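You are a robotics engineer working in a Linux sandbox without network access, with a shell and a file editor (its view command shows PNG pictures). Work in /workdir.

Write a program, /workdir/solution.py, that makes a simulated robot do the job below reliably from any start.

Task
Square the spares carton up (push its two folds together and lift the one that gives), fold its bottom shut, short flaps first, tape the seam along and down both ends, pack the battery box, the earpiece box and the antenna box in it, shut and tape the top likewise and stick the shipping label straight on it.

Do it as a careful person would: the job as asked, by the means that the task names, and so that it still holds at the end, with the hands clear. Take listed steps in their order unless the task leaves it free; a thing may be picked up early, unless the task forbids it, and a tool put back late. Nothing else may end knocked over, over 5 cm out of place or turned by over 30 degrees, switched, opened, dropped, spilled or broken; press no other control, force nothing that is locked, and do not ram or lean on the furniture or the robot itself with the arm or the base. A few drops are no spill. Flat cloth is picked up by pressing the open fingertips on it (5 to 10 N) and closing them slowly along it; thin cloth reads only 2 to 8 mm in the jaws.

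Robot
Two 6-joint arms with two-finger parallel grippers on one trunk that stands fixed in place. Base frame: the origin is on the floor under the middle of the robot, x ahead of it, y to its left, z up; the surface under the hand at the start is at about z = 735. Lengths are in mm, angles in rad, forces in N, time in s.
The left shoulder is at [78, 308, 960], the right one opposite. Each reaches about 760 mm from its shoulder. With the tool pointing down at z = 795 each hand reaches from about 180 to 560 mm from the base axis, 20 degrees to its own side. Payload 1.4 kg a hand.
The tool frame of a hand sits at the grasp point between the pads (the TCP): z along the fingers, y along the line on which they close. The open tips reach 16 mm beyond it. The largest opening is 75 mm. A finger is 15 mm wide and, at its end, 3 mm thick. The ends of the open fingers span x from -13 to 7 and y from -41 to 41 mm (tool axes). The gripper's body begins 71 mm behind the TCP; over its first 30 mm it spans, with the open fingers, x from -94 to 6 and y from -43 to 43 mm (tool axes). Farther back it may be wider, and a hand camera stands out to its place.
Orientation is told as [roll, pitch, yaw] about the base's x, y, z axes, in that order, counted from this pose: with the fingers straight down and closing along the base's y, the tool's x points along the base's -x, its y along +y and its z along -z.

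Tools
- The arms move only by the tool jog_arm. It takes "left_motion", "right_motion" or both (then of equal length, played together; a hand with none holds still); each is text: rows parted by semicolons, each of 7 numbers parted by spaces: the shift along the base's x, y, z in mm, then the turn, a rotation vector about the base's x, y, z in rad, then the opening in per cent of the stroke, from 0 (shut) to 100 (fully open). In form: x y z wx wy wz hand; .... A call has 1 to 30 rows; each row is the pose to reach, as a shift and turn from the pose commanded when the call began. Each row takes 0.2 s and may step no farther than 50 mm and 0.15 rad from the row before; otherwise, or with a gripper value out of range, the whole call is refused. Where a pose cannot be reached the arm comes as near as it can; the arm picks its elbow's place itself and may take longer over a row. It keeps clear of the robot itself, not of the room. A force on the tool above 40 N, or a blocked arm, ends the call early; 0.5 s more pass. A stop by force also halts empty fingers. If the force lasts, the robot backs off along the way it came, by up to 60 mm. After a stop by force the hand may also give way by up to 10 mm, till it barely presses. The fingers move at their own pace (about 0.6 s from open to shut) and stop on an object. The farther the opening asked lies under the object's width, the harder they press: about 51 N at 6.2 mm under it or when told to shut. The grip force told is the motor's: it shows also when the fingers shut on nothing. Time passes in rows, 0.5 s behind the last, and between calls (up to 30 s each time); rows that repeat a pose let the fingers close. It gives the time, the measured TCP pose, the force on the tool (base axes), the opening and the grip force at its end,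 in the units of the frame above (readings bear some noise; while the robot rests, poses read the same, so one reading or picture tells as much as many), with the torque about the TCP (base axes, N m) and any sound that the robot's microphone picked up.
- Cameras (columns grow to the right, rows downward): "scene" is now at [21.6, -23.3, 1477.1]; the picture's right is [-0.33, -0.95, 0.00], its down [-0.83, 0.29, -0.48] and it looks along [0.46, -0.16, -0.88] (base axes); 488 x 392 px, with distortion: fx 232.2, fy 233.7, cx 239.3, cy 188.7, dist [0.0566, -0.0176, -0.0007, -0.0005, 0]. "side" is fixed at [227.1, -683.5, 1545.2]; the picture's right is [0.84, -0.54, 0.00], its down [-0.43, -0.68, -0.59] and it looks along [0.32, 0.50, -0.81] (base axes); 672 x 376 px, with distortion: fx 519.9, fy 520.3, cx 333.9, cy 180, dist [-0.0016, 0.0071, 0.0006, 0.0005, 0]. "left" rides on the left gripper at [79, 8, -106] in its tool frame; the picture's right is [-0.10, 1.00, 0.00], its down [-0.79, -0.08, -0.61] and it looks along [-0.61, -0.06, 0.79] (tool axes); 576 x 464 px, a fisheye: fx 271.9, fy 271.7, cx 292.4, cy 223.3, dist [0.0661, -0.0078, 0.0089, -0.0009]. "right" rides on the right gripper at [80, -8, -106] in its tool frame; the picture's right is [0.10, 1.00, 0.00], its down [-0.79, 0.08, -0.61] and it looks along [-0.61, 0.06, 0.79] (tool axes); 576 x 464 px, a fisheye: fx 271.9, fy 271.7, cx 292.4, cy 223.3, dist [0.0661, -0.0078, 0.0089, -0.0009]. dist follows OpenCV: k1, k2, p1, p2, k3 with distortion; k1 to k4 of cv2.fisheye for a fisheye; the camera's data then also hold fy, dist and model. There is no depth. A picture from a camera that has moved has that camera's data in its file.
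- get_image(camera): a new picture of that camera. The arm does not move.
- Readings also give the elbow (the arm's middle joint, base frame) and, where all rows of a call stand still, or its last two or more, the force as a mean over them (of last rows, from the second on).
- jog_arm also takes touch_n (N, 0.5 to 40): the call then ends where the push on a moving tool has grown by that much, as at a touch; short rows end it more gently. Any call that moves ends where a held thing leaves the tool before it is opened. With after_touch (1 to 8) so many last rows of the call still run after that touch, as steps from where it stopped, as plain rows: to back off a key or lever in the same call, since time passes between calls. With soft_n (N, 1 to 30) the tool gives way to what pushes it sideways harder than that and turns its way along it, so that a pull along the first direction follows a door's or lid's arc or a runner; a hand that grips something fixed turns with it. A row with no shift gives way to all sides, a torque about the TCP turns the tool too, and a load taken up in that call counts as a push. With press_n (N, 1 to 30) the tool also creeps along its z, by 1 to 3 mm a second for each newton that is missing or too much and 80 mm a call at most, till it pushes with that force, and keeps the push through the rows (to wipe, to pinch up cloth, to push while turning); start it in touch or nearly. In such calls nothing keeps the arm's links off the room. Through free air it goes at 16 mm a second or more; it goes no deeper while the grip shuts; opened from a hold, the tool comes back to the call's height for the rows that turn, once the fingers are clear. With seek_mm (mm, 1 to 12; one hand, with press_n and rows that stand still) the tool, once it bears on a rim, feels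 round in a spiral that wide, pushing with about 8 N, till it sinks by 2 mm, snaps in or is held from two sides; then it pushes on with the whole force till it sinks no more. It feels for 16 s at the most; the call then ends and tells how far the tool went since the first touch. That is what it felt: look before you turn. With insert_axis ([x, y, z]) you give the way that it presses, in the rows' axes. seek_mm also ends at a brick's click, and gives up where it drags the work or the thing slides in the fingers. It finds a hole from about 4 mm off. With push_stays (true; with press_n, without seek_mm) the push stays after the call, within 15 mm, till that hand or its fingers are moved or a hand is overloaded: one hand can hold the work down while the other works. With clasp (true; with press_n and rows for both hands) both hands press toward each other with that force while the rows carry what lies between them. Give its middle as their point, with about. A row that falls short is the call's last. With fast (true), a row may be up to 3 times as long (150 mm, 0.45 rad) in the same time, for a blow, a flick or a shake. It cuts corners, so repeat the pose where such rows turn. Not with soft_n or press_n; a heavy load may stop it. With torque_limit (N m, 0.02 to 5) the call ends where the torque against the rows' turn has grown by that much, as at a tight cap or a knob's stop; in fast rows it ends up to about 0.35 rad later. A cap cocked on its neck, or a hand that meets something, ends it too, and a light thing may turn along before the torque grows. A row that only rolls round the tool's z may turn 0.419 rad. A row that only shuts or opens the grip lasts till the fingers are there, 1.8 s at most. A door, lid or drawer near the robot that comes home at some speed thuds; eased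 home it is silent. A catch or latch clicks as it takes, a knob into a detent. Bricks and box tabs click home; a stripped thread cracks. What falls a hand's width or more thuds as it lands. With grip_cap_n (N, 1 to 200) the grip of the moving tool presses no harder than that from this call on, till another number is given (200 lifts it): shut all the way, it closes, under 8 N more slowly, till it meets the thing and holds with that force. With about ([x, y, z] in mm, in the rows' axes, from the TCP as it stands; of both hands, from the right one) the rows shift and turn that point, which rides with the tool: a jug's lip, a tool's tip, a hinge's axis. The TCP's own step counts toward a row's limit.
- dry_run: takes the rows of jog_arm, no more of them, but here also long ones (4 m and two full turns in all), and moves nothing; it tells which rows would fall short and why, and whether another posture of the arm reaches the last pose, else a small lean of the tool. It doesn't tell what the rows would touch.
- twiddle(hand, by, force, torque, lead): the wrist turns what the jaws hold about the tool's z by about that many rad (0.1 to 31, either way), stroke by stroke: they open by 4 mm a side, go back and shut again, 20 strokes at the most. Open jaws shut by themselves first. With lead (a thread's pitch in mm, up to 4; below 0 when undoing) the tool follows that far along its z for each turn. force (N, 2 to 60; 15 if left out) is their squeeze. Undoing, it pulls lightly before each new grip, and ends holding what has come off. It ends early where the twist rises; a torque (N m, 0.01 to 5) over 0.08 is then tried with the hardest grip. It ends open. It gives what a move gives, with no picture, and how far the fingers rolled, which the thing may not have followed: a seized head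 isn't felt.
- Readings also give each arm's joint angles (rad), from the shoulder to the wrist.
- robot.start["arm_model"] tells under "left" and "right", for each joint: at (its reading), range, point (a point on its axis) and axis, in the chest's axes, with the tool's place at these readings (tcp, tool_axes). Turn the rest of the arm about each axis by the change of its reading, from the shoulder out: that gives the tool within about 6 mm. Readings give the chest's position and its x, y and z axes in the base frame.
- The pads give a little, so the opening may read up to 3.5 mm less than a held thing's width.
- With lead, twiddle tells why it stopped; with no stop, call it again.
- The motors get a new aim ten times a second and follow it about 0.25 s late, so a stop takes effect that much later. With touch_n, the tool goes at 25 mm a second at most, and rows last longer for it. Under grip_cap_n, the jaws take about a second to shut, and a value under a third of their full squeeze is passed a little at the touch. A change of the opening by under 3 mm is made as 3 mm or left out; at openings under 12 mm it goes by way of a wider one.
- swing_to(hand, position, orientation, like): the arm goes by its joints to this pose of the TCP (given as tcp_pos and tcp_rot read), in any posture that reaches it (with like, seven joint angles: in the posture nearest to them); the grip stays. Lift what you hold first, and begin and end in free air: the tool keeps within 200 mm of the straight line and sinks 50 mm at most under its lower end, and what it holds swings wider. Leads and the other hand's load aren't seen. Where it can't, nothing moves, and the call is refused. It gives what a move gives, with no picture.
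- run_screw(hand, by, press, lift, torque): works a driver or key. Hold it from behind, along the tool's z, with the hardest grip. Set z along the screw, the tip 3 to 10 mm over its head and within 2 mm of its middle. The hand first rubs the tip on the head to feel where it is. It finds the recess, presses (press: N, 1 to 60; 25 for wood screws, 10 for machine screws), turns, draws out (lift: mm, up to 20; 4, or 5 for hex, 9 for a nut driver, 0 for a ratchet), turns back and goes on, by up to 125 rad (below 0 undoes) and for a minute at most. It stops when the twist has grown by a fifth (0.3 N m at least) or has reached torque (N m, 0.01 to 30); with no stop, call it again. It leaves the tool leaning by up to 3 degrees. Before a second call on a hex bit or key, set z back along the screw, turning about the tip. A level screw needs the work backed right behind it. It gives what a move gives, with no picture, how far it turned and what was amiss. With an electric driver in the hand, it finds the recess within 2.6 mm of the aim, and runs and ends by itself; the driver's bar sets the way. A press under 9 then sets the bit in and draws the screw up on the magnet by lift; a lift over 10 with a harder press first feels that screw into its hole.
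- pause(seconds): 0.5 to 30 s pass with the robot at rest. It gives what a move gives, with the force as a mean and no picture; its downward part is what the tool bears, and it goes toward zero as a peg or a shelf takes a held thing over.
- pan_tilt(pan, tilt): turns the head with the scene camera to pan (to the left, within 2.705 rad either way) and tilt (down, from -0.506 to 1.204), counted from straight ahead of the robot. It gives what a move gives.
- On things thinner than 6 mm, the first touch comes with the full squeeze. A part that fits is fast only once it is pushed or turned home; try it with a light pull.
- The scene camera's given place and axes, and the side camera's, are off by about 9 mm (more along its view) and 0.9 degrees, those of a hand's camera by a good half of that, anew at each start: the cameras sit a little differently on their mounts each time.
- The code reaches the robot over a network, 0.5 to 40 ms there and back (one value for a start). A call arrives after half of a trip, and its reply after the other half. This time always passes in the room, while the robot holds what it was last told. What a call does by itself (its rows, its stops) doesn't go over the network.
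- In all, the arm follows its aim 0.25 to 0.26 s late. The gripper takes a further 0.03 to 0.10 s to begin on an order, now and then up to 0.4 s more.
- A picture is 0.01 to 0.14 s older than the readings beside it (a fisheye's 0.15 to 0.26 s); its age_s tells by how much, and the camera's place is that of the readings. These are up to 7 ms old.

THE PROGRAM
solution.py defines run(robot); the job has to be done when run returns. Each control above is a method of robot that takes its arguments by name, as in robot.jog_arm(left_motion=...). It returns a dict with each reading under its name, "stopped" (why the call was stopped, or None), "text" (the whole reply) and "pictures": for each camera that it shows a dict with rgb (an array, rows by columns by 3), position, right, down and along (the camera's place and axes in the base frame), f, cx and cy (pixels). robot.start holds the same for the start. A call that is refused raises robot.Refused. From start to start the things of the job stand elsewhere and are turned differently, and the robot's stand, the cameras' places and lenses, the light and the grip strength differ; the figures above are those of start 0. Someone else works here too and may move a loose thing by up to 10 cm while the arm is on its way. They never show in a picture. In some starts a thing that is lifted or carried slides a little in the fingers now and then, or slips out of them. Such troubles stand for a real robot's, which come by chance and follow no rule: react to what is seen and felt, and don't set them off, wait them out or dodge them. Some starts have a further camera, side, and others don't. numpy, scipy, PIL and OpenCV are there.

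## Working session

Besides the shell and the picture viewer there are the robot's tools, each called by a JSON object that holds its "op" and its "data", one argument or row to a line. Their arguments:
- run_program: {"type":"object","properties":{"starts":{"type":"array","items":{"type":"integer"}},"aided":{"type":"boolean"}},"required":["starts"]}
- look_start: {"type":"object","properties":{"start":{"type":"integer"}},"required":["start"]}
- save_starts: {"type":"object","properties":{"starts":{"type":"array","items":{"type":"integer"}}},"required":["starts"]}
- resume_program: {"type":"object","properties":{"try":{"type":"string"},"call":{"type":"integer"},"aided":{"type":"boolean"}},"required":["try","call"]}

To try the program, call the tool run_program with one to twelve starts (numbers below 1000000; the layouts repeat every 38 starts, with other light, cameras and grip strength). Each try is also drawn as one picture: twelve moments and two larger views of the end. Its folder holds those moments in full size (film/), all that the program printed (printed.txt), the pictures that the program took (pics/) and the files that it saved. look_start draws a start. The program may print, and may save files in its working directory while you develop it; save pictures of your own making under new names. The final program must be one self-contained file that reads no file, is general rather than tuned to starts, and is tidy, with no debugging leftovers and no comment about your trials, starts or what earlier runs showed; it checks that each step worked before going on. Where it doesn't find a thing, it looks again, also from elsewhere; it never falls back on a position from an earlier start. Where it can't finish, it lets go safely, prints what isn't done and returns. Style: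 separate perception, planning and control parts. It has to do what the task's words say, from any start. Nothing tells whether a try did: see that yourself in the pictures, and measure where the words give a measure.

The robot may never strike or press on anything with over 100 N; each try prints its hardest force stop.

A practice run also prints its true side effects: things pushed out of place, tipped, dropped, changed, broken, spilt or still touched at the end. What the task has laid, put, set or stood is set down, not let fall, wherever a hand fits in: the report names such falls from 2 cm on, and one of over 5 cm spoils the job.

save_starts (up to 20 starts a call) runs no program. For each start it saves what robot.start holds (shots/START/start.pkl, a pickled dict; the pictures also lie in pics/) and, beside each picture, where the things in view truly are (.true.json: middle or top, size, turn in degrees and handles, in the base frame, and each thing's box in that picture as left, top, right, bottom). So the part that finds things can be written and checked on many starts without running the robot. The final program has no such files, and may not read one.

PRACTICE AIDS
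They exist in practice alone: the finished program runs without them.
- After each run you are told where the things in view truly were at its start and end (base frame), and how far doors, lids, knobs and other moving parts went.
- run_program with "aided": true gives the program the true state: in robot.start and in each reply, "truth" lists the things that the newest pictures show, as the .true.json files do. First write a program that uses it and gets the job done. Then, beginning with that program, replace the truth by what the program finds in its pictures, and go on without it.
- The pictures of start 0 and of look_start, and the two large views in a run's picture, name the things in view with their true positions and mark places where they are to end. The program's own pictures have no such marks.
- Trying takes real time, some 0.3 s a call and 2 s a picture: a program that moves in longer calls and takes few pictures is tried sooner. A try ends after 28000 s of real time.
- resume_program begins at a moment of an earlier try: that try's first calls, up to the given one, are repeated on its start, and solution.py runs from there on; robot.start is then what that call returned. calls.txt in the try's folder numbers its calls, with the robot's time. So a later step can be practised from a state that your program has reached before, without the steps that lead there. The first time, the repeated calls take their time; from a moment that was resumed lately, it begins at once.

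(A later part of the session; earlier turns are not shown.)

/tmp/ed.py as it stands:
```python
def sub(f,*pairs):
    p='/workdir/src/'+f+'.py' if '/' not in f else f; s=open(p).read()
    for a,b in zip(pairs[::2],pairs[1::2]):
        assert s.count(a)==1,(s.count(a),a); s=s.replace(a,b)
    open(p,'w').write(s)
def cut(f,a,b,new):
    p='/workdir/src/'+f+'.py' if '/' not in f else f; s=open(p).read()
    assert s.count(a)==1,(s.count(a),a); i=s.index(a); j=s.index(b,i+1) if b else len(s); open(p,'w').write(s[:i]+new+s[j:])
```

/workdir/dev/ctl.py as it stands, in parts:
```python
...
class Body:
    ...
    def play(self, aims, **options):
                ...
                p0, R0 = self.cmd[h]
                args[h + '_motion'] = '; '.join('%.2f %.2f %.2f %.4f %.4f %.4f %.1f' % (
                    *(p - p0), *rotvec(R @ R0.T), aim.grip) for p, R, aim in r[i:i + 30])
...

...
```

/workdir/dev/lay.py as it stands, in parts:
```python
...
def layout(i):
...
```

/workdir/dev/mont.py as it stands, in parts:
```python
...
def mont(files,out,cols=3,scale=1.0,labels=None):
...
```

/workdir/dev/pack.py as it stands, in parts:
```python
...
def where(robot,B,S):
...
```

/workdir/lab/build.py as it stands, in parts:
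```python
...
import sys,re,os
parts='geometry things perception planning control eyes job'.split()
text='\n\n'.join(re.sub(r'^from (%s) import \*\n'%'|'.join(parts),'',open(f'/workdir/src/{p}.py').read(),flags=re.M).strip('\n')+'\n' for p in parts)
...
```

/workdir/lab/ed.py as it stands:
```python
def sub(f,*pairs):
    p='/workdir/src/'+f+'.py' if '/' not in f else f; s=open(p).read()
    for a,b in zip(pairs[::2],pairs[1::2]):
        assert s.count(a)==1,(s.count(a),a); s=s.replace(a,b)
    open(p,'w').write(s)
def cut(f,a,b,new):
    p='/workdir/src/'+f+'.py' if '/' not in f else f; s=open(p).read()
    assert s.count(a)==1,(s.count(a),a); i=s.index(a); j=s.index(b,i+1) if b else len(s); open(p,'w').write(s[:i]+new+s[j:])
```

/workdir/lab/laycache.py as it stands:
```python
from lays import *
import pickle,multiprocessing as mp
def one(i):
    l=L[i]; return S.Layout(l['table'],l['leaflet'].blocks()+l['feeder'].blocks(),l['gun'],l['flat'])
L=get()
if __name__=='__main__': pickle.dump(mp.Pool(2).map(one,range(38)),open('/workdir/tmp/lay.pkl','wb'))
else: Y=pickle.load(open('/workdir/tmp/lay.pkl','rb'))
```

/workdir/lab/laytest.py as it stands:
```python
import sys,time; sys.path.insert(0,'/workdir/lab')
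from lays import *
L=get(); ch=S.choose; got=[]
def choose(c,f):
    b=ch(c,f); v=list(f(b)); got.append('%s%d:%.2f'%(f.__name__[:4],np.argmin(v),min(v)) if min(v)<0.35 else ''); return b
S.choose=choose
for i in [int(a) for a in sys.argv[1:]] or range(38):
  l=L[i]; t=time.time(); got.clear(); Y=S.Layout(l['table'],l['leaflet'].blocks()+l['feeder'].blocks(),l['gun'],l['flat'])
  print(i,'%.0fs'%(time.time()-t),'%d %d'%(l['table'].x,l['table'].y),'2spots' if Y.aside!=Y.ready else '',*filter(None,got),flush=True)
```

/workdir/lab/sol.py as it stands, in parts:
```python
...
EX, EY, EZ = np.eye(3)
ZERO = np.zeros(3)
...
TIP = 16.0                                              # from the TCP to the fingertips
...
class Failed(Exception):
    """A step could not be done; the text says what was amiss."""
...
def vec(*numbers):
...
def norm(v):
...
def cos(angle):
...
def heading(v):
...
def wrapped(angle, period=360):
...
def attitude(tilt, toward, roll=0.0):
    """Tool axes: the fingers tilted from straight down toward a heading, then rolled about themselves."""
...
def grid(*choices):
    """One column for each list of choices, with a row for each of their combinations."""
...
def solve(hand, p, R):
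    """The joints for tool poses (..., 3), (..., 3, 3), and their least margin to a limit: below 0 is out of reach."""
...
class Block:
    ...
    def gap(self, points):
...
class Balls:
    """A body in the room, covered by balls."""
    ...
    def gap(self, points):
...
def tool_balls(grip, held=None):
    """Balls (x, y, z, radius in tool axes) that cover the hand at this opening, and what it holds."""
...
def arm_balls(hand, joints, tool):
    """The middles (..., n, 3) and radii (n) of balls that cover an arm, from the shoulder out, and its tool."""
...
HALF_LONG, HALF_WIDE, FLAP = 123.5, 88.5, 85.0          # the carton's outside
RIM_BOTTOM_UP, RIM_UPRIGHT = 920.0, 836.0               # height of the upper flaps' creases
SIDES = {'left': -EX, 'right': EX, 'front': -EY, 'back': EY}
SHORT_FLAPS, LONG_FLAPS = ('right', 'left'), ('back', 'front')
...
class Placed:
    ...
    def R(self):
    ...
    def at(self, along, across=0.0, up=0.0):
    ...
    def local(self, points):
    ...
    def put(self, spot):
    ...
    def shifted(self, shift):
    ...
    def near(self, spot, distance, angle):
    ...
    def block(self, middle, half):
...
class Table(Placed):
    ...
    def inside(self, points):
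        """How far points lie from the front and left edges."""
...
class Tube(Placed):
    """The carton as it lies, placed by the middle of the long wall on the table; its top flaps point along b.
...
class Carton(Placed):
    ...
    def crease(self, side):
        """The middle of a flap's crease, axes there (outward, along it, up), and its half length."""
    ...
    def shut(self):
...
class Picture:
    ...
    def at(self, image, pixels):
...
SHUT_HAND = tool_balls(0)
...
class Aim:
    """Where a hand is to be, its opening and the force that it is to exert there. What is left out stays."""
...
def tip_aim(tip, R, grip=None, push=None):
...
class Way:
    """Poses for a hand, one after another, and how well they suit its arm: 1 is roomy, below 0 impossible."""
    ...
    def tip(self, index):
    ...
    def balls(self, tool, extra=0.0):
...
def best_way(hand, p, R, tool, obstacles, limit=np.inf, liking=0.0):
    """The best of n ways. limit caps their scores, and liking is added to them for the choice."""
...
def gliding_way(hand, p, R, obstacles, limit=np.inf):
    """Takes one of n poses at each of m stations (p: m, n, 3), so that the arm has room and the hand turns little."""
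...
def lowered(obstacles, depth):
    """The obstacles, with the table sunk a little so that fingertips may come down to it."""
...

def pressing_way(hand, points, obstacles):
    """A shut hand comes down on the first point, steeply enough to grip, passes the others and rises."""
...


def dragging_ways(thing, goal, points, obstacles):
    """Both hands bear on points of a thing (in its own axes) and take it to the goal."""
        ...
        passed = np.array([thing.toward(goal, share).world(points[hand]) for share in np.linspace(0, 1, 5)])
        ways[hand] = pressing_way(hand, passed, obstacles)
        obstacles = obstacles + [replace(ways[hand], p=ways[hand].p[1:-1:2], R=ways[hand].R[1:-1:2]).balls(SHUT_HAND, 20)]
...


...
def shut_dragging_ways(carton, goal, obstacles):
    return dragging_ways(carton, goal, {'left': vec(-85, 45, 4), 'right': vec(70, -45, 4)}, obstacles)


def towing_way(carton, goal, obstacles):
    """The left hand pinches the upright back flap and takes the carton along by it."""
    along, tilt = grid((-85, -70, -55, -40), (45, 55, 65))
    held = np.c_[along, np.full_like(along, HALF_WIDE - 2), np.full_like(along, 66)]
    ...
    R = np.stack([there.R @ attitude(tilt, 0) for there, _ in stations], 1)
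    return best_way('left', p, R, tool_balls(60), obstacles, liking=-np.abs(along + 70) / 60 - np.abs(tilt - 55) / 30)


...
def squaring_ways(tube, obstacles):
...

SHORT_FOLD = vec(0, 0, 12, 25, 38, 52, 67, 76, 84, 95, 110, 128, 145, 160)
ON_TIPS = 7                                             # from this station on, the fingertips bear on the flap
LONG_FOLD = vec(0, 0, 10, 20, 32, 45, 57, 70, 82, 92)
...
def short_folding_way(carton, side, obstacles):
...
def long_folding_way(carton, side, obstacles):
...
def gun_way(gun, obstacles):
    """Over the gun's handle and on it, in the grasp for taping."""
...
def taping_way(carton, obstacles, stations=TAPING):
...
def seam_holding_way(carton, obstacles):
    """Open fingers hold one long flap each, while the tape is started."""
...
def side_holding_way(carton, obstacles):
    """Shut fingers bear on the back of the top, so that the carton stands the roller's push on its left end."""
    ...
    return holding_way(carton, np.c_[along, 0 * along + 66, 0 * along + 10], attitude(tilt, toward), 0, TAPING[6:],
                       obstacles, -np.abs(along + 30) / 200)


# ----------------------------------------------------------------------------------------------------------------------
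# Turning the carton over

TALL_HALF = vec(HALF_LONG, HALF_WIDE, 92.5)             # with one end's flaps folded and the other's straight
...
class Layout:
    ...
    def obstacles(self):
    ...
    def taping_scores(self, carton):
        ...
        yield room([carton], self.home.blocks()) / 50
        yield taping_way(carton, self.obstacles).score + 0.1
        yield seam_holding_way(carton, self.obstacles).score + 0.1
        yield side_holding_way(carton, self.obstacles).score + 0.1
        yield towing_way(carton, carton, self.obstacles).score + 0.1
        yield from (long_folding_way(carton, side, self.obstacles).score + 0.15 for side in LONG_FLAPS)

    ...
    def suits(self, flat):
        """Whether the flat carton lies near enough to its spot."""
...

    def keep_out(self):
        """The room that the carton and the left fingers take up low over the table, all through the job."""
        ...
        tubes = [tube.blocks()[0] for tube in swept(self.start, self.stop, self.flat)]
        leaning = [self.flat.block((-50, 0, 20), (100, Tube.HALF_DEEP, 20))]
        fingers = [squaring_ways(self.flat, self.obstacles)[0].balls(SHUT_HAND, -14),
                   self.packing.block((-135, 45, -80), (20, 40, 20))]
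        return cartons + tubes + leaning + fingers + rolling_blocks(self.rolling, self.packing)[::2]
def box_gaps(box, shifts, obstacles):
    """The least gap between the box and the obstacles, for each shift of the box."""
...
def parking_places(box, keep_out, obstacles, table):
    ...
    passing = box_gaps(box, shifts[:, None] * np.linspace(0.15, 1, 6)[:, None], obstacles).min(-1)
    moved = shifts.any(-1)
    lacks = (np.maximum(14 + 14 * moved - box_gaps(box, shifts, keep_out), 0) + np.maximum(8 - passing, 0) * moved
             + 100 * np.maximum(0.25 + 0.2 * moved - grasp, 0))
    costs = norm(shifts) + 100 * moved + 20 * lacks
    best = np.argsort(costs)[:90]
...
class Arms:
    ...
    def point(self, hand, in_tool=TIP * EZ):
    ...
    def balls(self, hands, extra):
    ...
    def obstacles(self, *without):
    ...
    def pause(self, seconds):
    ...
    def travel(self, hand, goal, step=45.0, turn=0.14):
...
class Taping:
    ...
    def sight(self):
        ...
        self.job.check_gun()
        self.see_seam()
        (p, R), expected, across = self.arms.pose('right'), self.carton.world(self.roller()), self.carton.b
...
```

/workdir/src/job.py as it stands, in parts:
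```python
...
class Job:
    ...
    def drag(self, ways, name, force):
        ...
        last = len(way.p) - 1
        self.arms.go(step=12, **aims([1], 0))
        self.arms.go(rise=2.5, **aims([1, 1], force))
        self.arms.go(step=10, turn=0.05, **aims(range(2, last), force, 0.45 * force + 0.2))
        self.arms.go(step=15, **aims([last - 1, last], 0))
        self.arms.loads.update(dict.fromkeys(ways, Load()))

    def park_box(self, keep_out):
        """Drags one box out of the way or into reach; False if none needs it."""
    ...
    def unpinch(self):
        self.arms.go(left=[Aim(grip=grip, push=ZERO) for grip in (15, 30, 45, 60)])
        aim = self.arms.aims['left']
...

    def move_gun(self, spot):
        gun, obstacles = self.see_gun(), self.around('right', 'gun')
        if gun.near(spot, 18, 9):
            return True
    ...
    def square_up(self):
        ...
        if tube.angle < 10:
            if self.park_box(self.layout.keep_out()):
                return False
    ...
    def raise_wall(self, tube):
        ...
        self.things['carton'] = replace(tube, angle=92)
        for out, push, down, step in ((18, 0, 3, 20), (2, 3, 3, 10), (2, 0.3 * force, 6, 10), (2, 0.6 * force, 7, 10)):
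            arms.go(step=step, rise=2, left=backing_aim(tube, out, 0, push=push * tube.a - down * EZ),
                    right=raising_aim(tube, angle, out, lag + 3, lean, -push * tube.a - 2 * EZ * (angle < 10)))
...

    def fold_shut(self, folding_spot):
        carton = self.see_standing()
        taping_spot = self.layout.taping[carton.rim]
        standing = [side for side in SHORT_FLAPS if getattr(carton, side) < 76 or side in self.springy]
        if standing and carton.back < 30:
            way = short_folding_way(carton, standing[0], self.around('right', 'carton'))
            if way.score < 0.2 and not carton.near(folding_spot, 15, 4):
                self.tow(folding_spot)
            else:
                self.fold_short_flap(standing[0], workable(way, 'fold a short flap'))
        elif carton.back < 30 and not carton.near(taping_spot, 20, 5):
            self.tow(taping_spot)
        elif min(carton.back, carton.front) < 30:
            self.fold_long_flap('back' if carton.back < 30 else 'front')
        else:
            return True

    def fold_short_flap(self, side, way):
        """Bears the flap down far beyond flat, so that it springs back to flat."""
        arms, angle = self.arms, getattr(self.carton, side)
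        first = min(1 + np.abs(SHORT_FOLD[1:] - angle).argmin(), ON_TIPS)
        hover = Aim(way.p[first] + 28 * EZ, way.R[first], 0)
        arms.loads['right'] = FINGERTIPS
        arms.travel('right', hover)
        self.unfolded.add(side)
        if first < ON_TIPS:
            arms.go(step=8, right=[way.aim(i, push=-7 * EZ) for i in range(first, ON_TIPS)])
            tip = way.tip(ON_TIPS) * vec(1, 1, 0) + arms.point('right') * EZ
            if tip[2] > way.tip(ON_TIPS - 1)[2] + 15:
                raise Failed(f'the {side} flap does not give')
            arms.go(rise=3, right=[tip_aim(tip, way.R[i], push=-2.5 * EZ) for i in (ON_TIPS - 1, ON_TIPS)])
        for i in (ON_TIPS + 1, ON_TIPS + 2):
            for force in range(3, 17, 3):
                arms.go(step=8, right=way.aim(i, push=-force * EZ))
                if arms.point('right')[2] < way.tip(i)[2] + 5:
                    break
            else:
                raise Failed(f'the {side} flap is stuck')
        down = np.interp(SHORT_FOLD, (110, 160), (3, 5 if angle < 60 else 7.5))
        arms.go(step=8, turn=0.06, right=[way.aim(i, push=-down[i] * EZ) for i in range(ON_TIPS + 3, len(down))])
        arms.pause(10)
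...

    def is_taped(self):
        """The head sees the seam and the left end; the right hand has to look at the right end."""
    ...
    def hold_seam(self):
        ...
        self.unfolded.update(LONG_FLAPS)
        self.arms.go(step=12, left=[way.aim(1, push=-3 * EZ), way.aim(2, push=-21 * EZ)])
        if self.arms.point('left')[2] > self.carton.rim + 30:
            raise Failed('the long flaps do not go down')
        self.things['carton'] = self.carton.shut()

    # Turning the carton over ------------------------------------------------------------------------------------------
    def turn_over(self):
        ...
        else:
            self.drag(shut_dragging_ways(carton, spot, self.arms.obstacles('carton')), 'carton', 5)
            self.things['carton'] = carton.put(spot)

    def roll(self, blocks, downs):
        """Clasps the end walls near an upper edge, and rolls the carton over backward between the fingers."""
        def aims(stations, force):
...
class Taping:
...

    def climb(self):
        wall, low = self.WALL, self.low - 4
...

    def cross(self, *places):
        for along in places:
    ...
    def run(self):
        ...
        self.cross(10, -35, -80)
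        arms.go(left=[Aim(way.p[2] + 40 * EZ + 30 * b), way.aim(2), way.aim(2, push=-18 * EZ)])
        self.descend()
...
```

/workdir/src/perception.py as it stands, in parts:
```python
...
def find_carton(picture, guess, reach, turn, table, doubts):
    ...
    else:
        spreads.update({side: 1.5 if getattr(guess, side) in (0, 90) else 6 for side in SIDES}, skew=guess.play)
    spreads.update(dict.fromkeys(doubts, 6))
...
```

```bash
cd /workdir; export OMP_NUM_THREADS=1 PYTHONPATH=$PYTHONPATH:lab:tmp; cat > tmp/a.py <<'E'
from laycache import *
from sol import *
np.set_printoptions(precision=0,suppress=True,linewidth=200)
for i in (0,18):
    y=Y[i]; o=[]
    for K in (y.standing,y.packing):
        w=Way('left',1,K.at(-85,HALF_WIDE-2,66)[None],(K.R@attitude(55,0))[None]); B=w.balls(tool_balls(5)); B2=Balls(B.middles,B.radii+15*np.where(B.radii>30,1.5,1))
        for ob in ([],[B2]):
          r=short_folding_way(replace(K,right=85),'left',y.obstacles+ob); q,mg=solve('right',r.p,r.R); m,rad=arm_balls('right',q,SHUT_HAND)
          g=B.gap(m)-rad; print(i,K.rim,'%.2f'%r.score,g.min(1),g.argmin(1),(mg*100),K.local(r.tip(3)),wrapped(heading(r.R[0][:,2])-K.yaw-180).round())
E
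python3 tmp/a.py
```

```text
0 920.0 0.43 [ 4.  6. 11. 19. 27. 36. 45. 26. 20. 12. -1. -7. -8. -7.] [21 22 21 20 20 20 20 11 11 11 11 11 11 11] [33. 33. 32. 31. 26. 19. 16. 29. 31. 34. 38. 47. 54. 60.] [-112.   28.   71.] -20.0
0 920.0 0.09 [43. 43. 47. 53. 62. 71. 80. 39. 34. 26. 19. 22. 25. 27.] [22 22 21 21 21 21 21 11 11 11 11 11 11 10] [40. 40. 39. 34. 26. 21. 19. 22. 24. 28. 34. 42. 48. 53.] [-112.  -12.   70.] -20.0
0 836.0 0.53 [  4.   6.  11.  19.  27.  36.  45.  12.   5.  -5. -13. -13.  -9. -11.] [21 22 21 20 20 20 20 11 11 11 11 11 11 10] [41. 41. 39. 36. 34. 33. 32. 48. 47. 48. 51. 54. 57. 61.] [-112.   28.   71.] -20.0
0 836.0 0.36 [39. 38. 44. 52. 61. 70. 79. 43. 38. 31. 27. 30. 33. 28.] [22 22 22 21 21 21 21 11 11 11 11 11 11 10] [33. 33. 32. 31. 32. 24. 15. 45. 46. 49. 53. 55. 58. 62.] [-113.  -16.   72.] -10.0
18 920.0 0.43 [ 4.  6. 11. 19. 27. 36. 45. 26. 20. 12. -1. -7. -8. -7.] [21 22 21 20 20 20 20 11 11 11 11 11 11 11] [33. 33. 32. 31. 26. 19. 16. 29. 31. 34. 38. 47. 54. 60.] [-112.   28.   71.] -20.0
18 920.0 0.09 [43. 43. 47. 53. 62. 71. 80. 39. 34. 26. 19. 22. 25. 27.] [22 22 21 21 21 21 21 11 11 11 11 11 11 10] [40. 40. 39. 34. 26. 21. 19. 22. 24. 28. 34. 42. 48. 53.] [-112.  -12.   70.] -20.0
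18 836.0 0.53 [  4.   6.  11.  19.  27.  36.  45.  12.   5.  -5. -13. -13.  -9. -11.] [21 22 21 20 20 20 20 11 11 11 11 11 11 10] [38. 38. 36. 34. 33. 32. 31. 32. 32. 34. 38. 45. 50. 52.] [-112.   28.   71.] -20.0
18 836.0 0.10 [39. 38. 44. 52. 61. 70. 79. 43. 38. 31. 27. 30. 33. 28.] [22 22 22 21 21 21 21 11 11 11 11 11 11 10] [31. 31. 31. 31. 19. 10.  3. 37. 38. 41. 45. 47. 50. 53.] [-113.  -16.   72.] -10.0
```

```bash
cd /workdir; export OMP_NUM_THREADS=1 PYTHONPATH=$PYTHONPATH:lab:tmp; cat > tmp/a.py <<'E'
from laycache import *
from sol import *
np.set_printoptions(precision=0,suppress=True,linewidth=200)
for i in (0,3,18,27):
    y=Y[i]; o=[]
    for K in (y.standing,y.packing):
      for sg,al,t in((1,-100,55),(-1,-85,35),(-1,-85,45),(-1,-85,55)):
        w=best_way('left',K.at(al,sg*(HALF_WIDE-2),66)[None,None],(K.R@attitude(t,0))[None,None],tool_balls(60),y.obstacles); B=w.balls(tool_balls(5)); B2=Balls(B.middles,B.radii+15*np.where(B.radii>30,1.5,0.5))
        r=short_folding_way(replace(K,right=85),'left',y.obstacles+[B2]); q,mg=solve('right',r.p,r.R); m,rad=arm_balls('right',q,SHUT_HAND)
        D=norm(m[:,:,None]-B.middles.reshape(-1,3))-rad[:,None]-B.radii.reshape(-1)
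        print(i,K.rim,sg,al,t,'%.2f %.2f'%(w.score,r.score),D.min().round(),*np.unravel_index(D.argmin(),D.shape),K.local(r.tip(3))[1].round(),end=' | ')
      print()
E
python3 tmp/a.py
```

```text
0 920.0 1 -100 55 1.65 0.23 13.0 13 11 21 8.0 | 0 920.0 -1 -85 35 1.31 -0.07 -9.0 13 6 11 28.0 | 0 920.0 -1 -85 45 1.65 -0.07 3.0 13 6 11 28.0 | 0 920.0 -1 -85 55 1.65 -0.07 15.0 1 11 11 28.0 | 
0 836.0 1 -100 55 1.65 0.36 32.0 10 11 22 -16.0 | 0 836.0 -1 -85 35 1.65 -0.14 7.0 13 7 11 20.0 | 0 836.0 -1 -85 45 1.65 -0.14 13.0 13 7 11 20.0 | 0 836.0 -1 -85 55 1.65 0.15 25.0 1 18 18 24.0 | 
3 920.0 1 -100 55 1.65 0.23 13.0 13 11 21 8.0 | 3 920.0 -1 -85 35 0.70 -0.00 -35.0 0 12 11 -12.0 | 3 920.0 -1 -85 45 1.65 -0.00 -30.0 1 11 11 -12.0 | 3 920.0 -1 -85 55 1.65 -0.00 -19.0 1 11 11 -12.0 | 
3 836.0 1 -100 55 1.65 0.26 13.0 13 11 21 8.0 | 3 836.0 -1 -85 35 1.65 -0.05 -16.0 1 11 11 8.0 | 3 836.0 -1 -85 45 1.65 -0.05 -11.0 1 11 11 8.0 | 3 836.0 -1 -85 55 1.65 -0.05 -1.0 1 11 11 8.0 | 
18 920.0 1 -100 55 1.65 0.23 13.0 13 11 21 8.0 | 18 920.0 -1 -85 35 1.31 -0.07 -9.0 13 6 11 28.0 | 18 920.0 -1 -85 45 1.65 -0.07 3.0 13 6 11 28.0 | 18 920.0 -1 -85 55 1.65 -0.07 15.0 1 11 11 28.0 | 
18 836.0 1 -100 55 1.65 0.29 14.0 13 11 21 8.0 | 18 836.0 -1 -85 35 1.65 -0.47 -17.0 1 11 11 -20.0 | 18 836.0 -1 -85 45 1.65 -0.16 18.0 1 11 11 24.0 | 18 836.0 -1 -85 55 1.65 0.12 25.0 1 18 18 24.0 | 
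27 920.0 1 -100 55 1.65 0.23 13.0 13 11 21 8.0 | 27 920.0 -1 -85 35 1.31 -0.07 -9.0 13 6 11 28.0 | 27 920.0 -1 -85 45 1.65 -0.07 3.0 13 6 11 28.0 | 27 920.0 -1 -85 55 1.65 -0.07 15.0 1 11 11 28.0 | 
27 836.0 1 -100 55 1.65 0.36 32.0 10 11 22 -16.0 | 27 836.0 -1 -85 35 1.65 -0.14 7.0 13 7 11 20.0 | 27 836.0 -1 -85 45 1.65 -0.14 13.0 13 7 11 20.0 | 27 836.0 -1 -85 55 1.65 0.15 25.0 1 18 18 24.0 | 
```

```bash
cd /workdir; export OMP_NUM_THREADS=1 PYTHONPATH=$PYTHONPATH:lab:tmp; cat >> lab/vv.py <<'E'
def all_eyes(first=0):
    for d in sorted(glob.glob('/workdir/runs/*/eye.pkl')):
        r=d.split('/')[-2]
        if int(r[:3])>=first: yield from eyes('%d/%s'%(int(r[:3]),r.split('start')[1])).values()
E
cat > tmp/a.py <<'E'
from vv import *
L=[e for e in all_eyes(88) if e['cam']=='scene' and e['who'].split('<')[0] in('see_seam','climb','cross','descend','move') and isinstance(tr(e,'carton'),Carton) and tr(e,'carton').front>80]
print(len(L)); rnd=np.random.default_rng(0)
def f2(P,K):
    brown=P.paint('brown'); K,_=P.locate(K,brown-0.5,28,K.yaw+np.arange(-8,9,2))
    return find_again(P,K)
def f3(P,K):
    K,shown,fit=P.refine(K,P.paint('brown'),dict(x=12,y=12,yaw=5),(10,8,6,4,2,1.5))
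    return K if shown>30 and fit>.45 else None
for f in (find_again,f2,f3):
    out=[]
    for e in L[::2]:
        P=pic(e); T=tr(e,'carton').shut()
        for d in((0,0,0),(23,-8,-5),(15,8,5)):
            K=f(P,replace(T.shifted(T.R@[d[0],d[1],0]),yaw=T.yaw+d[2]))
            out.append([99]*3 if K is None else [T.local(K.at(125))[1],T.local(K.at(-125))[1],T.local(K.origin)[0]])
    out=np.array(out); ok=np.abs(out[:,:2]).max(1)<8
    print(f.__name__,(out[:,0]==99).reshape(-1,3).mean(0),(~ok).reshape(-1,3).mean(0)*100,out[ok].mean(0),out[ok].std(0))
E
python3 tmp/a.py
```

```text
123
find_again [0.  0.1 0. ] [19.4 19.4 21. ] [4.2 3.2 3.2] [1.4 1.1 4. ]
f2 [0.1 0.  0.1] [22.6 14.5 17.7] [4.  3.3 2.7] [1.6 1.2 4.2]
f3 [0. 0. 0.] [33.9 32.3 33.9] [4.2 3.  3.9] [1.4 1.2 3.9]
```

```bash
cd /workdir; export OMP_NUM_THREADS=1 PYTHONPATH=$PYTHONPATH:lab:tmp; cat > tmp/a.py <<'E'
from vv import *
L=[e for e in all_eyes(88) if e['cam']=='scene' and e['who'].split('<')[0] in('see_seam','climb','cross','descend','move') and isinstance(tr(e,'carton'),Carton) and tr(e,'carton').front>80]
ims=[];lab=[];o=[]
for e in L:
    P=pic(e); T=tr(e,'carton').shut(); K=find_again(P,T); g=gun_pose(S,e['truth'],T)
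    r=[99]*3 if K is None else [T.local(K.at(125))[1],T.local(K.at(-125))[1],T.local(K.origin)[0]]
    if g and g[0][0]>40: o.append('%s@%d:%d,%d'%(e['id'],g[0][0],r[0],r[1]))
    if g and 130<g[0][0]<140 and len(ims)<6 and e['n']%2: ims.append(draw(P,[K],3,(T.origin,70))); lab.append(e['id'])
print(*o); mont(ims,'/tmp/v.png',3,1,lab)
E
python3 tmp/a.py
```

```text
89/1:372@161:3,3 89/1:374@150:3,3 89/1:376@136:4,3 89/1:378@136:6,5 89/1:380@137:5,4 89/1:382@135:5,4 89/1:384@134:4,5 89/1:386@110:3,4 89/1:388@98:3,4 89/1:390@56:4,4 89/1:443@161:4,2 89/1:445@150:4,2 89/1:447@135:4,3 89/1:449@136:5,3 89/1:451@137:4,3 89/1:453@135:5,4 89/1:455@135:5,4 89/1:457@107:4,3 89/1:459@98:4,3 89/1:461@56:4,3 89/1:513@159:3,3 89/1:515@149:3,3 89/1:517@135:4,4 89/1:519@137:4,4 89/1:521@136:3,3 89/1:523@137:6,2 89/1:525@135:6,2 89/1:527@109:5,1 89/1:529@99:5,1 89/1:531@55:5,1 89/1:582@161:3,3 89/1:584@154:3,3 89/1:586@135:3,2 89/1:588@137:4,3 89/1:590@136:5,1 89/1:592@135:5,2 89/1:594@135:5,2 89/1:596@107:4,1 89/1:598@97:4,2 89/1:600@57:4,2 91/1:340@87:4,2 91/1:343@158:4,2 91/1:345@152:4,2 91/1:347@136:5,3 91/1:349@137:6,4 91/1:351@135:6,3 91/1:353@136:6,4 91/1:355@135:6,4 91/1:357@135:6,3 91/1:359@106:4,2 91/1:361@97:4,2 91/1:363@55:4,2 91/1:366@56:4,2 93/1:575@89:3,4 93/1:587@59:2,5 94/27:268@81:2,0 94/27:280@70:2,0 94/27:322@84:3,0 94/27:334@72:1,1 94/4:224@80:3,3 94/4:236@46:4,1 94/4:430@82:3,1 94/4:442@55:1,3
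```

View /tmp/v.png

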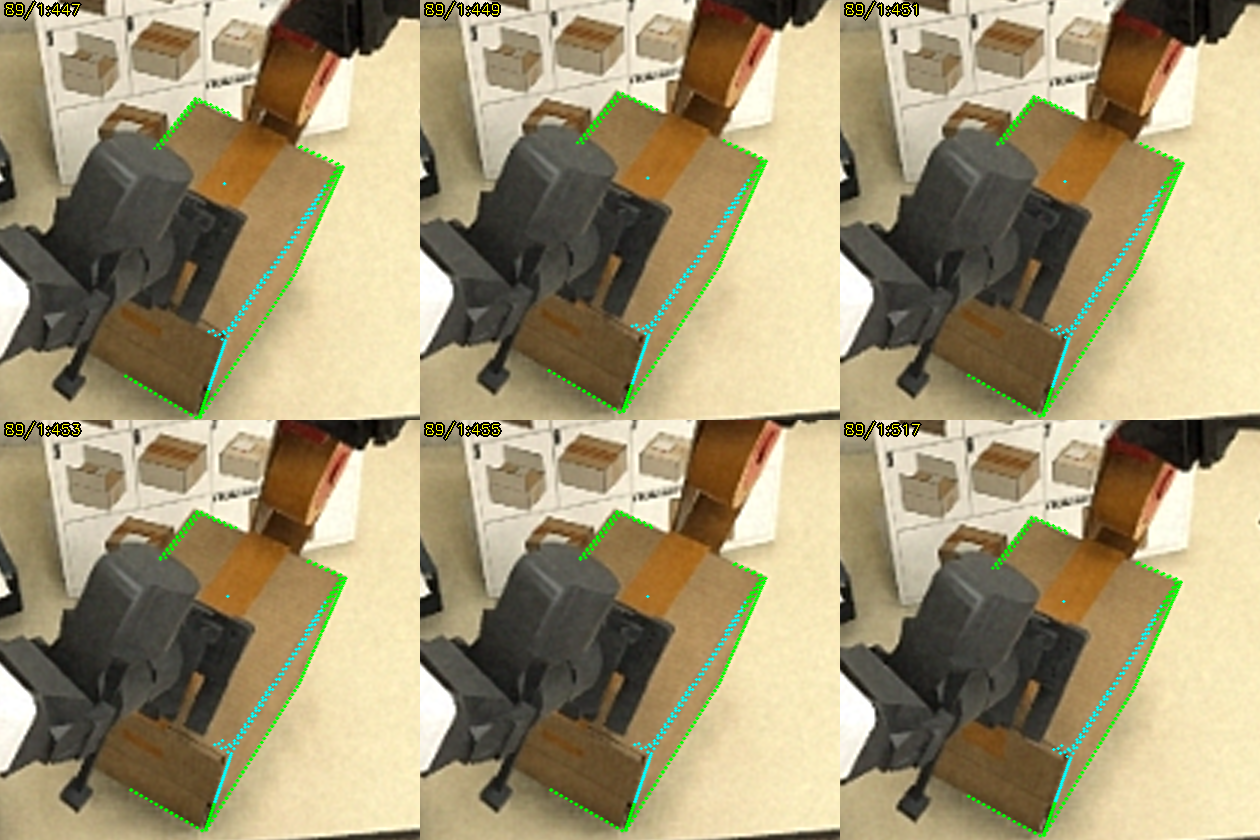

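```bash
cd /workdir; export OMP_NUM_THREADS=1 PYTHONPATH=$PYTHONPATH:lab:tmp; cat > tmp/e.py <<'E'
from ed import *
sub('perception',"{side: 1.5 if getattr(guess, side) in (0, 90) else 6 for side in SIDES}","{side: 6 if 8 < getattr(guess, side) < 80 else 0.7 for side in SIDES}")
cut('planning',"def pressing_way(","def dragging_ways",'''def pressing_way(hand, points, obstacles, hover=35):
    """A shut hand comes down on the first point, passes the others and rises. The fingertips' edges would not grip."""
    tips = np.vstack([points[0] + hover * EZ, points, points[-1] + hover * EZ])
    R = attitude(*grid(range(0, 41, 10), range(0, 360, 20), range(0, 360, 30)))
    R = R[np.abs(R[:, 2, 0]) < 0.36]
    return gliding_way(hand, tips[:, None] - TIP * R[..., 2], R, lowered(obstacles, 12))


''')
sub('planning',"def dragging_ways(thing, goal, points, obstacles):","def dragging_ways(thing, goal, points, obstacles, hover=35):",
"pressing_way(hand, passed, obstacles)","pressing_way(hand, passed, obstacles, hover)",
"    return dragging_ways(carton, goal, {'left': vec(-85, 45, 4), 'right': vec(70, -45, 4)}, obstacles)",
"    points = {'left': vec(-85, 45, 4), 'right': vec(70, -45, 4)}\n    return dragging_ways(carton, goal, points, obstacles, 30 + 30 * cos(carton.front))",
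"def towing_way(carton, goal, obstacles):","def towing_way(carton, goal, obstacles, place=-70):",
"grid((-85, -70, -55, -40), (45, 55, 65))","grid(range(-100, -39, 15), (45, 55, 65))",
"-np.abs(along + 70) / 60","-np.abs(along - place) / 60",
"128, 145, 160)","128, 143, 156)",
"    def keep_out(self):","    def keep_out(self, flat):",
"""        leaning = [self.flat.block((-50, 0, 20), (100, Tube.HALF_DEEP, 20))]
        fingers = [squaring_ways(self.flat, self.obstacles)[0].balls(SHUT_HAND, -14),
""","""        flat, extra = (flat, 0) if self.suits(flat) else (self.flat, 6)
        leaning = [flat.block((-50, 0, 20), (100, Tube.HALF_DEEP, 20))]
        fingers = [squaring_ways(flat, self.obstacles)[0].balls(SHUT_HAND, extra),
""",
"""    moved = shifts.any(-1)
    lacks = (np.maximum(14 + 14 * moved - box_gaps(box, shifts, keep_out), 0) + np.maximum(8 - passing, 0) * moved
             + 100 * np.maximum(0.25 + 0.2 * moved - grasp, 0))
""","""    moved, gaps = shifts.any(-1), box_gaps(box, shifts, keep_out)
    lacks = (np.maximum(14 + 14 * moved - gaps, 0) + 5 * np.maximum(10 - gaps, 0)
             + 100 * np.maximum(0.25 + 0.2 * moved - grasp, 0)
             + moved * (np.maximum(8 - passing, 0) + 0.3 * np.maximum(55 - table.inside(box.origin + shifts), 0)))
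""",
"""        yield taping_way(carton, self.obstacles).score + 0.1
        yield seam_holding_way(carton, self.obstacles).score + 0.1
        yield side_holding_way(carton, self.obstacles).score + 0.1
""","""        yield from (way.score + 0.1 for way in taping_ways(carton, self.obstacles))
""",
"""                       obstacles, -np.abs(along + 30) / 200)
""","""                       obstacles, -np.abs(along + 30) / 200)


def taping_ways(carton, obstacles):
    return (way(carton, obstacles) for way in (taping_way, seam_holding_way, side_holding_way))
""")
sub('job',"self.layout.keep_out()","self.layout.keep_out(tube)",
"""        self.arms.go(step=10, turn=0.05, **aims(range(2, last), force, 0.45 * force + 0.2))
""","""        level = self.arms.point(hand)[2]
        for i in range(2, last):
            self.arms.go(step=10, turn=0.05, **aims([i], force, 0.45 * force + 0.2))
            if self.arms.point(hand)[2] < level - 15:
                raise Failed(f'the fingertips slipped off the {name}')
""",
"self.arms.go(step=12, **aims([1], 0))","self.arms.go(step=8, **aims([1], 0))",
"((18, 0, 3, 20), (2, 3, 3, 10), (2, 0.3 * force, 6, 10), (2, 0.6 * force, 7, 10)):","((18, 0, 3), (2, 3, 3), (2, 0.3 * force, 6), (2, 0.6 * force, 7)):",
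"for out, push, down, step in","for out, push, down in","arms.go(step=step, rise=2, left=backing","arms.go(step=8, rise=2, left=backing",
"    def move_gun(self, spot):","    def move_gun(self, spot, leeway=18):","gun.near(spot, 18, 9)","gun.near(spot, leeway, leeway / 2)")
cut('job',"    def fold_shut(","    def is_taped",'''    def fold_shut(self, folding_spot):
        carton = self.see_standing()
        taping_spot = self.layout.taping[carton.rim]
        standing = [side for side in SHORT_FLAPS if getattr(carton, side) < 66 or side in self.springy]
        if standing and carton.back < 30:
            way = short_folding_way(carton, standing[0], self.around('right', 'carton'))
            if way.score < 0.2 and not carton.near(folding_spot, 15, 4):
                self.tow(folding_spot)
            else:
                self.fold_short_flap(standing[0])
        elif carton.back < 30 and not carton.near(taping_spot, 20, 5):
            self.tow(taping_spot)
        else:
            return self.fold_long_flaps()

    def fold_short_flap(self, side):
        """The left hand holds the carton by its back flap, while the right one bears the flap down."""
        arms, angle = self.arms, getattr(self.carton, side)
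        self.pinch(workable(towing_way(self.carton, self.carton, self.around('left', 'carton'), -100), 'hold the carton'))
        arms.go(rise=2.5, left=Aim(push=-8 * EZ))
        self.things['carton'] = find_again(self.eyes.picture(), self.carton) or self.carton
        way = workable(short_folding_way(self.carton, side, arms.obstacles('carton') + [arms.balls(['left'], 6)]),
                       'fold a short flap')
        first = min(1 + np.abs(SHORT_FOLD[1:] - angle).argmin(), ON_TIPS)
        arms.loads['right'] = FINGERTIPS
        arms.travel('right', Aim(way.p[first] + 28 * EZ, way.R[first], 0))
        self.unfolded.add(side)
        if first < ON_TIPS:
            arms.go(step=8, right=[way.aim(i, push=-7 * EZ) for i in range(first, ON_TIPS)])
            tip = way.tip(ON_TIPS) * vec(1, 1, 0) + arms.point('right') * EZ
            if tip[2] > way.tip(ON_TIPS - 1)[2] + 15:
                raise Failed(f'the {side} flap does not give')
            arms.go(rise=3, right=[tip_aim(tip, way.R[i], push=-2.5 * EZ) for i in (ON_TIPS - 1, ON_TIPS)])
        self.overfold_flap(side, way)
        arms.go(right=[way.aim(i, push=ZERO) for i in range(len(SHORT_FOLD) - 2, ON_TIPS - 1, -1)]
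                + [Aim(way.p[ON_TIPS - 1] + 50 * EZ, way.R[ON_TIPS - 1])])
        self.things['carton'] = replace(self.carton, **{side: 88})
        self.unpinch()

    def overfold_flap(self, side, way):
        """Holds a short flap far beyond flat for a while, so that it springs back to flat."""
        arms, (crease, axes, _) = self.arms, self.carton.crease(side)
        for i in (ON_TIPS + 1, ON_TIPS + 2):
            for force in range(3, 17, 3):
                arms.go(step=8, right=way.aim(i, push=-force * EZ))
                if arms.point('right')[2] < way.tip(i)[2] + 5:
                    break
            else:
                raise Failed(f'the {side} flap is stuck')
        arms.go(step=8, turn=0.06, right=[way.aim(i, push=-3 * EZ) for i in range(ON_TIPS + 3, len(SHORT_FOLD))])
        for force in (1, 2, 3, 4.5):
            arms.go(right=Aim(push=force * axes[:, 0] - (3 + force / 2) * EZ))
            outward, _, up = (arms.point('right') - crease) @ axes
            if np.degrees(np.arctan2(-outward, up)) > 143:
                break
        arms.pause(10)
        self.springy.discard(side)

    def fold_long_flaps(self):
        standing = [side for side in LONG_FLAPS if getattr(self.carton, side) < 33]
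        if standing:
            self.fold_long_flap(standing[0])
        return not standing

    def fold_long_flap(self, side):
        arms, outward = self.arms, self.carton.crease(side)[1][:, 0]
        way = workable(long_folding_way(self.carton, side, self.around('left', 'carton')), 'fold a long flap')
        down = np.interp(LONG_FOLD, (0, 25, 45, 60, 90), (10, 11, 9, 14, 14))
        inward = np.interp(LONG_FOLD, (0, 10, 20, 45), (0, 3, 3, 0))
        arms.travel('left', way.aim(0, 0))
        self.unfolded.add(side)
        aims = [way.aim(i, 0, -down[i] * EZ - inward[i] * outward) for i in range(len(down))]
        for first, last in ((1, 1), (2, 4), (5, 5), (6, 6), (7, 9)):
            arms.go(step=10, turn=0.07, left=aims[first:last + 1])
            if arms.point('left')[2] > way.tip(last)[2] + (18 if last < 9 else 25):
                self.springy.update(SHORT_FLAPS)
                raise Failed(f'the {side} flap does not give')
        if arms.point('left')[2] < self.carton.rim - 15:
            raise Failed(f'the fingertips slipped off the {side} flap')
        arms.pause(6)
        arms.go(left=[Aim(push=ZERO), Aim(way.p[-1] + 45 * EZ + 5 * outward),
                      Aim(way.p[-1] + 95 * EZ + 15 * outward, way.R[-3])])
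        self.things['carton'] = replace(self.carton, **{side: 52})

    # Taping -----------------------------------------------------------------------------------------------------------

    def tape(self):
        ajar = replace(self.carton, front=52, back=52), {side: (10, 52) for side in self.unfolded}
        carton, spot = self.see_carton(ajar, (self.carton.shut(), {})), self.layout.taping[self.carton.rim]
        self.unfolded = set()
        if carton.front > 80 and self.is_taped():
            return True
        if not self.fold_long_flaps():
            return False
        if not carton.near(spot, 20, 6) and min(way.score for way in taping_ways(carton, self.layout.obstacles)) < 0.15:
            return self.drag_carton(spot)
        way = gun_way(self.see_gun(), self.around('right', 'gun'))
        if way.score < 0.15 and not self.move_gun(self.layout.ready, 6):
            return False
        self.take_gun(way)
        self.arms.go(right=Aim(self.arms.aims['right'].p + 60 * EZ))
        self.check_gun()
        self.hold_seam()
        Taping(self).run()
        self.put_gun_back()

''')
sub('job',"""push=-21 * EZ)])
        if self.arms.point('left')[2] > self.carton.rim + 30:
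            raise Failed('the long flaps do not go down')
        self.things['carton'] = self.carton.shut()
""","""push=-8 * EZ)])
        if self.arms.point('left')[2] > self.carton.rim - 15:
            self.arms.go(left=Aim(push=-25 * EZ))
        if not -15 < self.arms.point('left')[2] - self.carton.rim < 30:
            raise Failed('the long flaps are not held flat')
        self.things['carton'], self.unfolded = self.carton.shut(), set()
""",
"""            self.drag(shut_dragging_ways(carton, spot, self.arms.obstacles('carton')), 'carton', 5)
            self.things['carton'] = carton.put(spot)
""","""            self.things['carton'] = carton
            self.drag_carton(spot)
            self.things['carton'] = replace(self.carton, rim=RIM_BOTTOM_UP)
""",
"""    def park_box(""","""    def drag_carton(self, spot):
        self.drag(shut_dragging_ways(self.carton, spot, self.arms.obstacles('carton')), 'carton', 5)
        self.things['carton'] = self.carton.put(spot)

    def park_box(""",
"""        self.arms.go(left=[Aim(grip=grip, push=ZERO) for grip in (15, 30, 45, 60)])""","""        self.arms.go(left=[Aim(push=ZERO)] + [Aim(grip=grip) for grip in (15, 30, 45, 60)])""")
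cut('job',"    def climb(","    def cross",'''    def settle(self, *stations):
        """Goes through stations and stays at the last till the roller is on the seam, as the carton may give way."""
        self.move(*stations)
        for _ in range(3):
            self.see_seam()
            if abs((self.place(*stations[-1]) - self.roller())[1]) < 5:
                break
            self.move(stations[-1])
        if norm(self.place(*stations[-1]) - self.roller()) > 45:
            raise Failed('the roller does not bear on the carton')

    def climb(self):
        wall, low = self.WALL, self.low - 4
        self.move((wall + 30, 45, 14), (wall + 25, low, 14), step=20)
        self.move((wall + 16, low, 14))
        self.settle((wall + 3, low, 14), (wall, low + 2, 14, -7))
        for up in (-32, -10):
            self.settle((wall, up, 15, -7))
        self.move((wall, -10, 16), (wall + 3, 20, 20), (HALF_LONG - 8, 22, 24), (HALF_LONG - 8, self.TOP, 26, 0, 3))
        self.carton = replace(self.carton, rim=self.carton.rim + np.clip(self.roller()[2] - self.TOP, -18, 10))
        self.settle((HALF_LONG - 10, self.TOP, 26, 0, 7))

''')
sub('job',"way.aim(2, push=-18 * EZ)","way.aim(2, push=-22 * EZ)")
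E
python3 tmp/e.py; python3 lab/build.py; grep -n "def turn_over" -A22 src/job.py | tail -8; python3 lab/laytest.py 0 3 4 18 27 30
```

```text
2656 lines; 23 long
453-            self.drag_carton(spot)
454-            self.things['carton'] = replace(self.carton, rim=RIM_BOTTOM_UP)
455-
456-    def roll(self, blocks, downs):
457-        """Clasps the end walls near an upper edge, and rolls the carton over backward between the fingers."""
458-        def aims(stations, force):
459-            return {hand: [way.aim(i, 0, TOWARD_MIDDLE[hand] * force * blocks[i].R[:, 0] - downs[i] * EZ)
460-                           for i in stations] for hand, way in ways.items()}
0 2s 301 219 
3 5s 403 219 
4 2s 250 370  flat4:0.32
18 3s 353 168 2spots
27 2s 203 217  flat2:0.27
30 2s 250 270 
```

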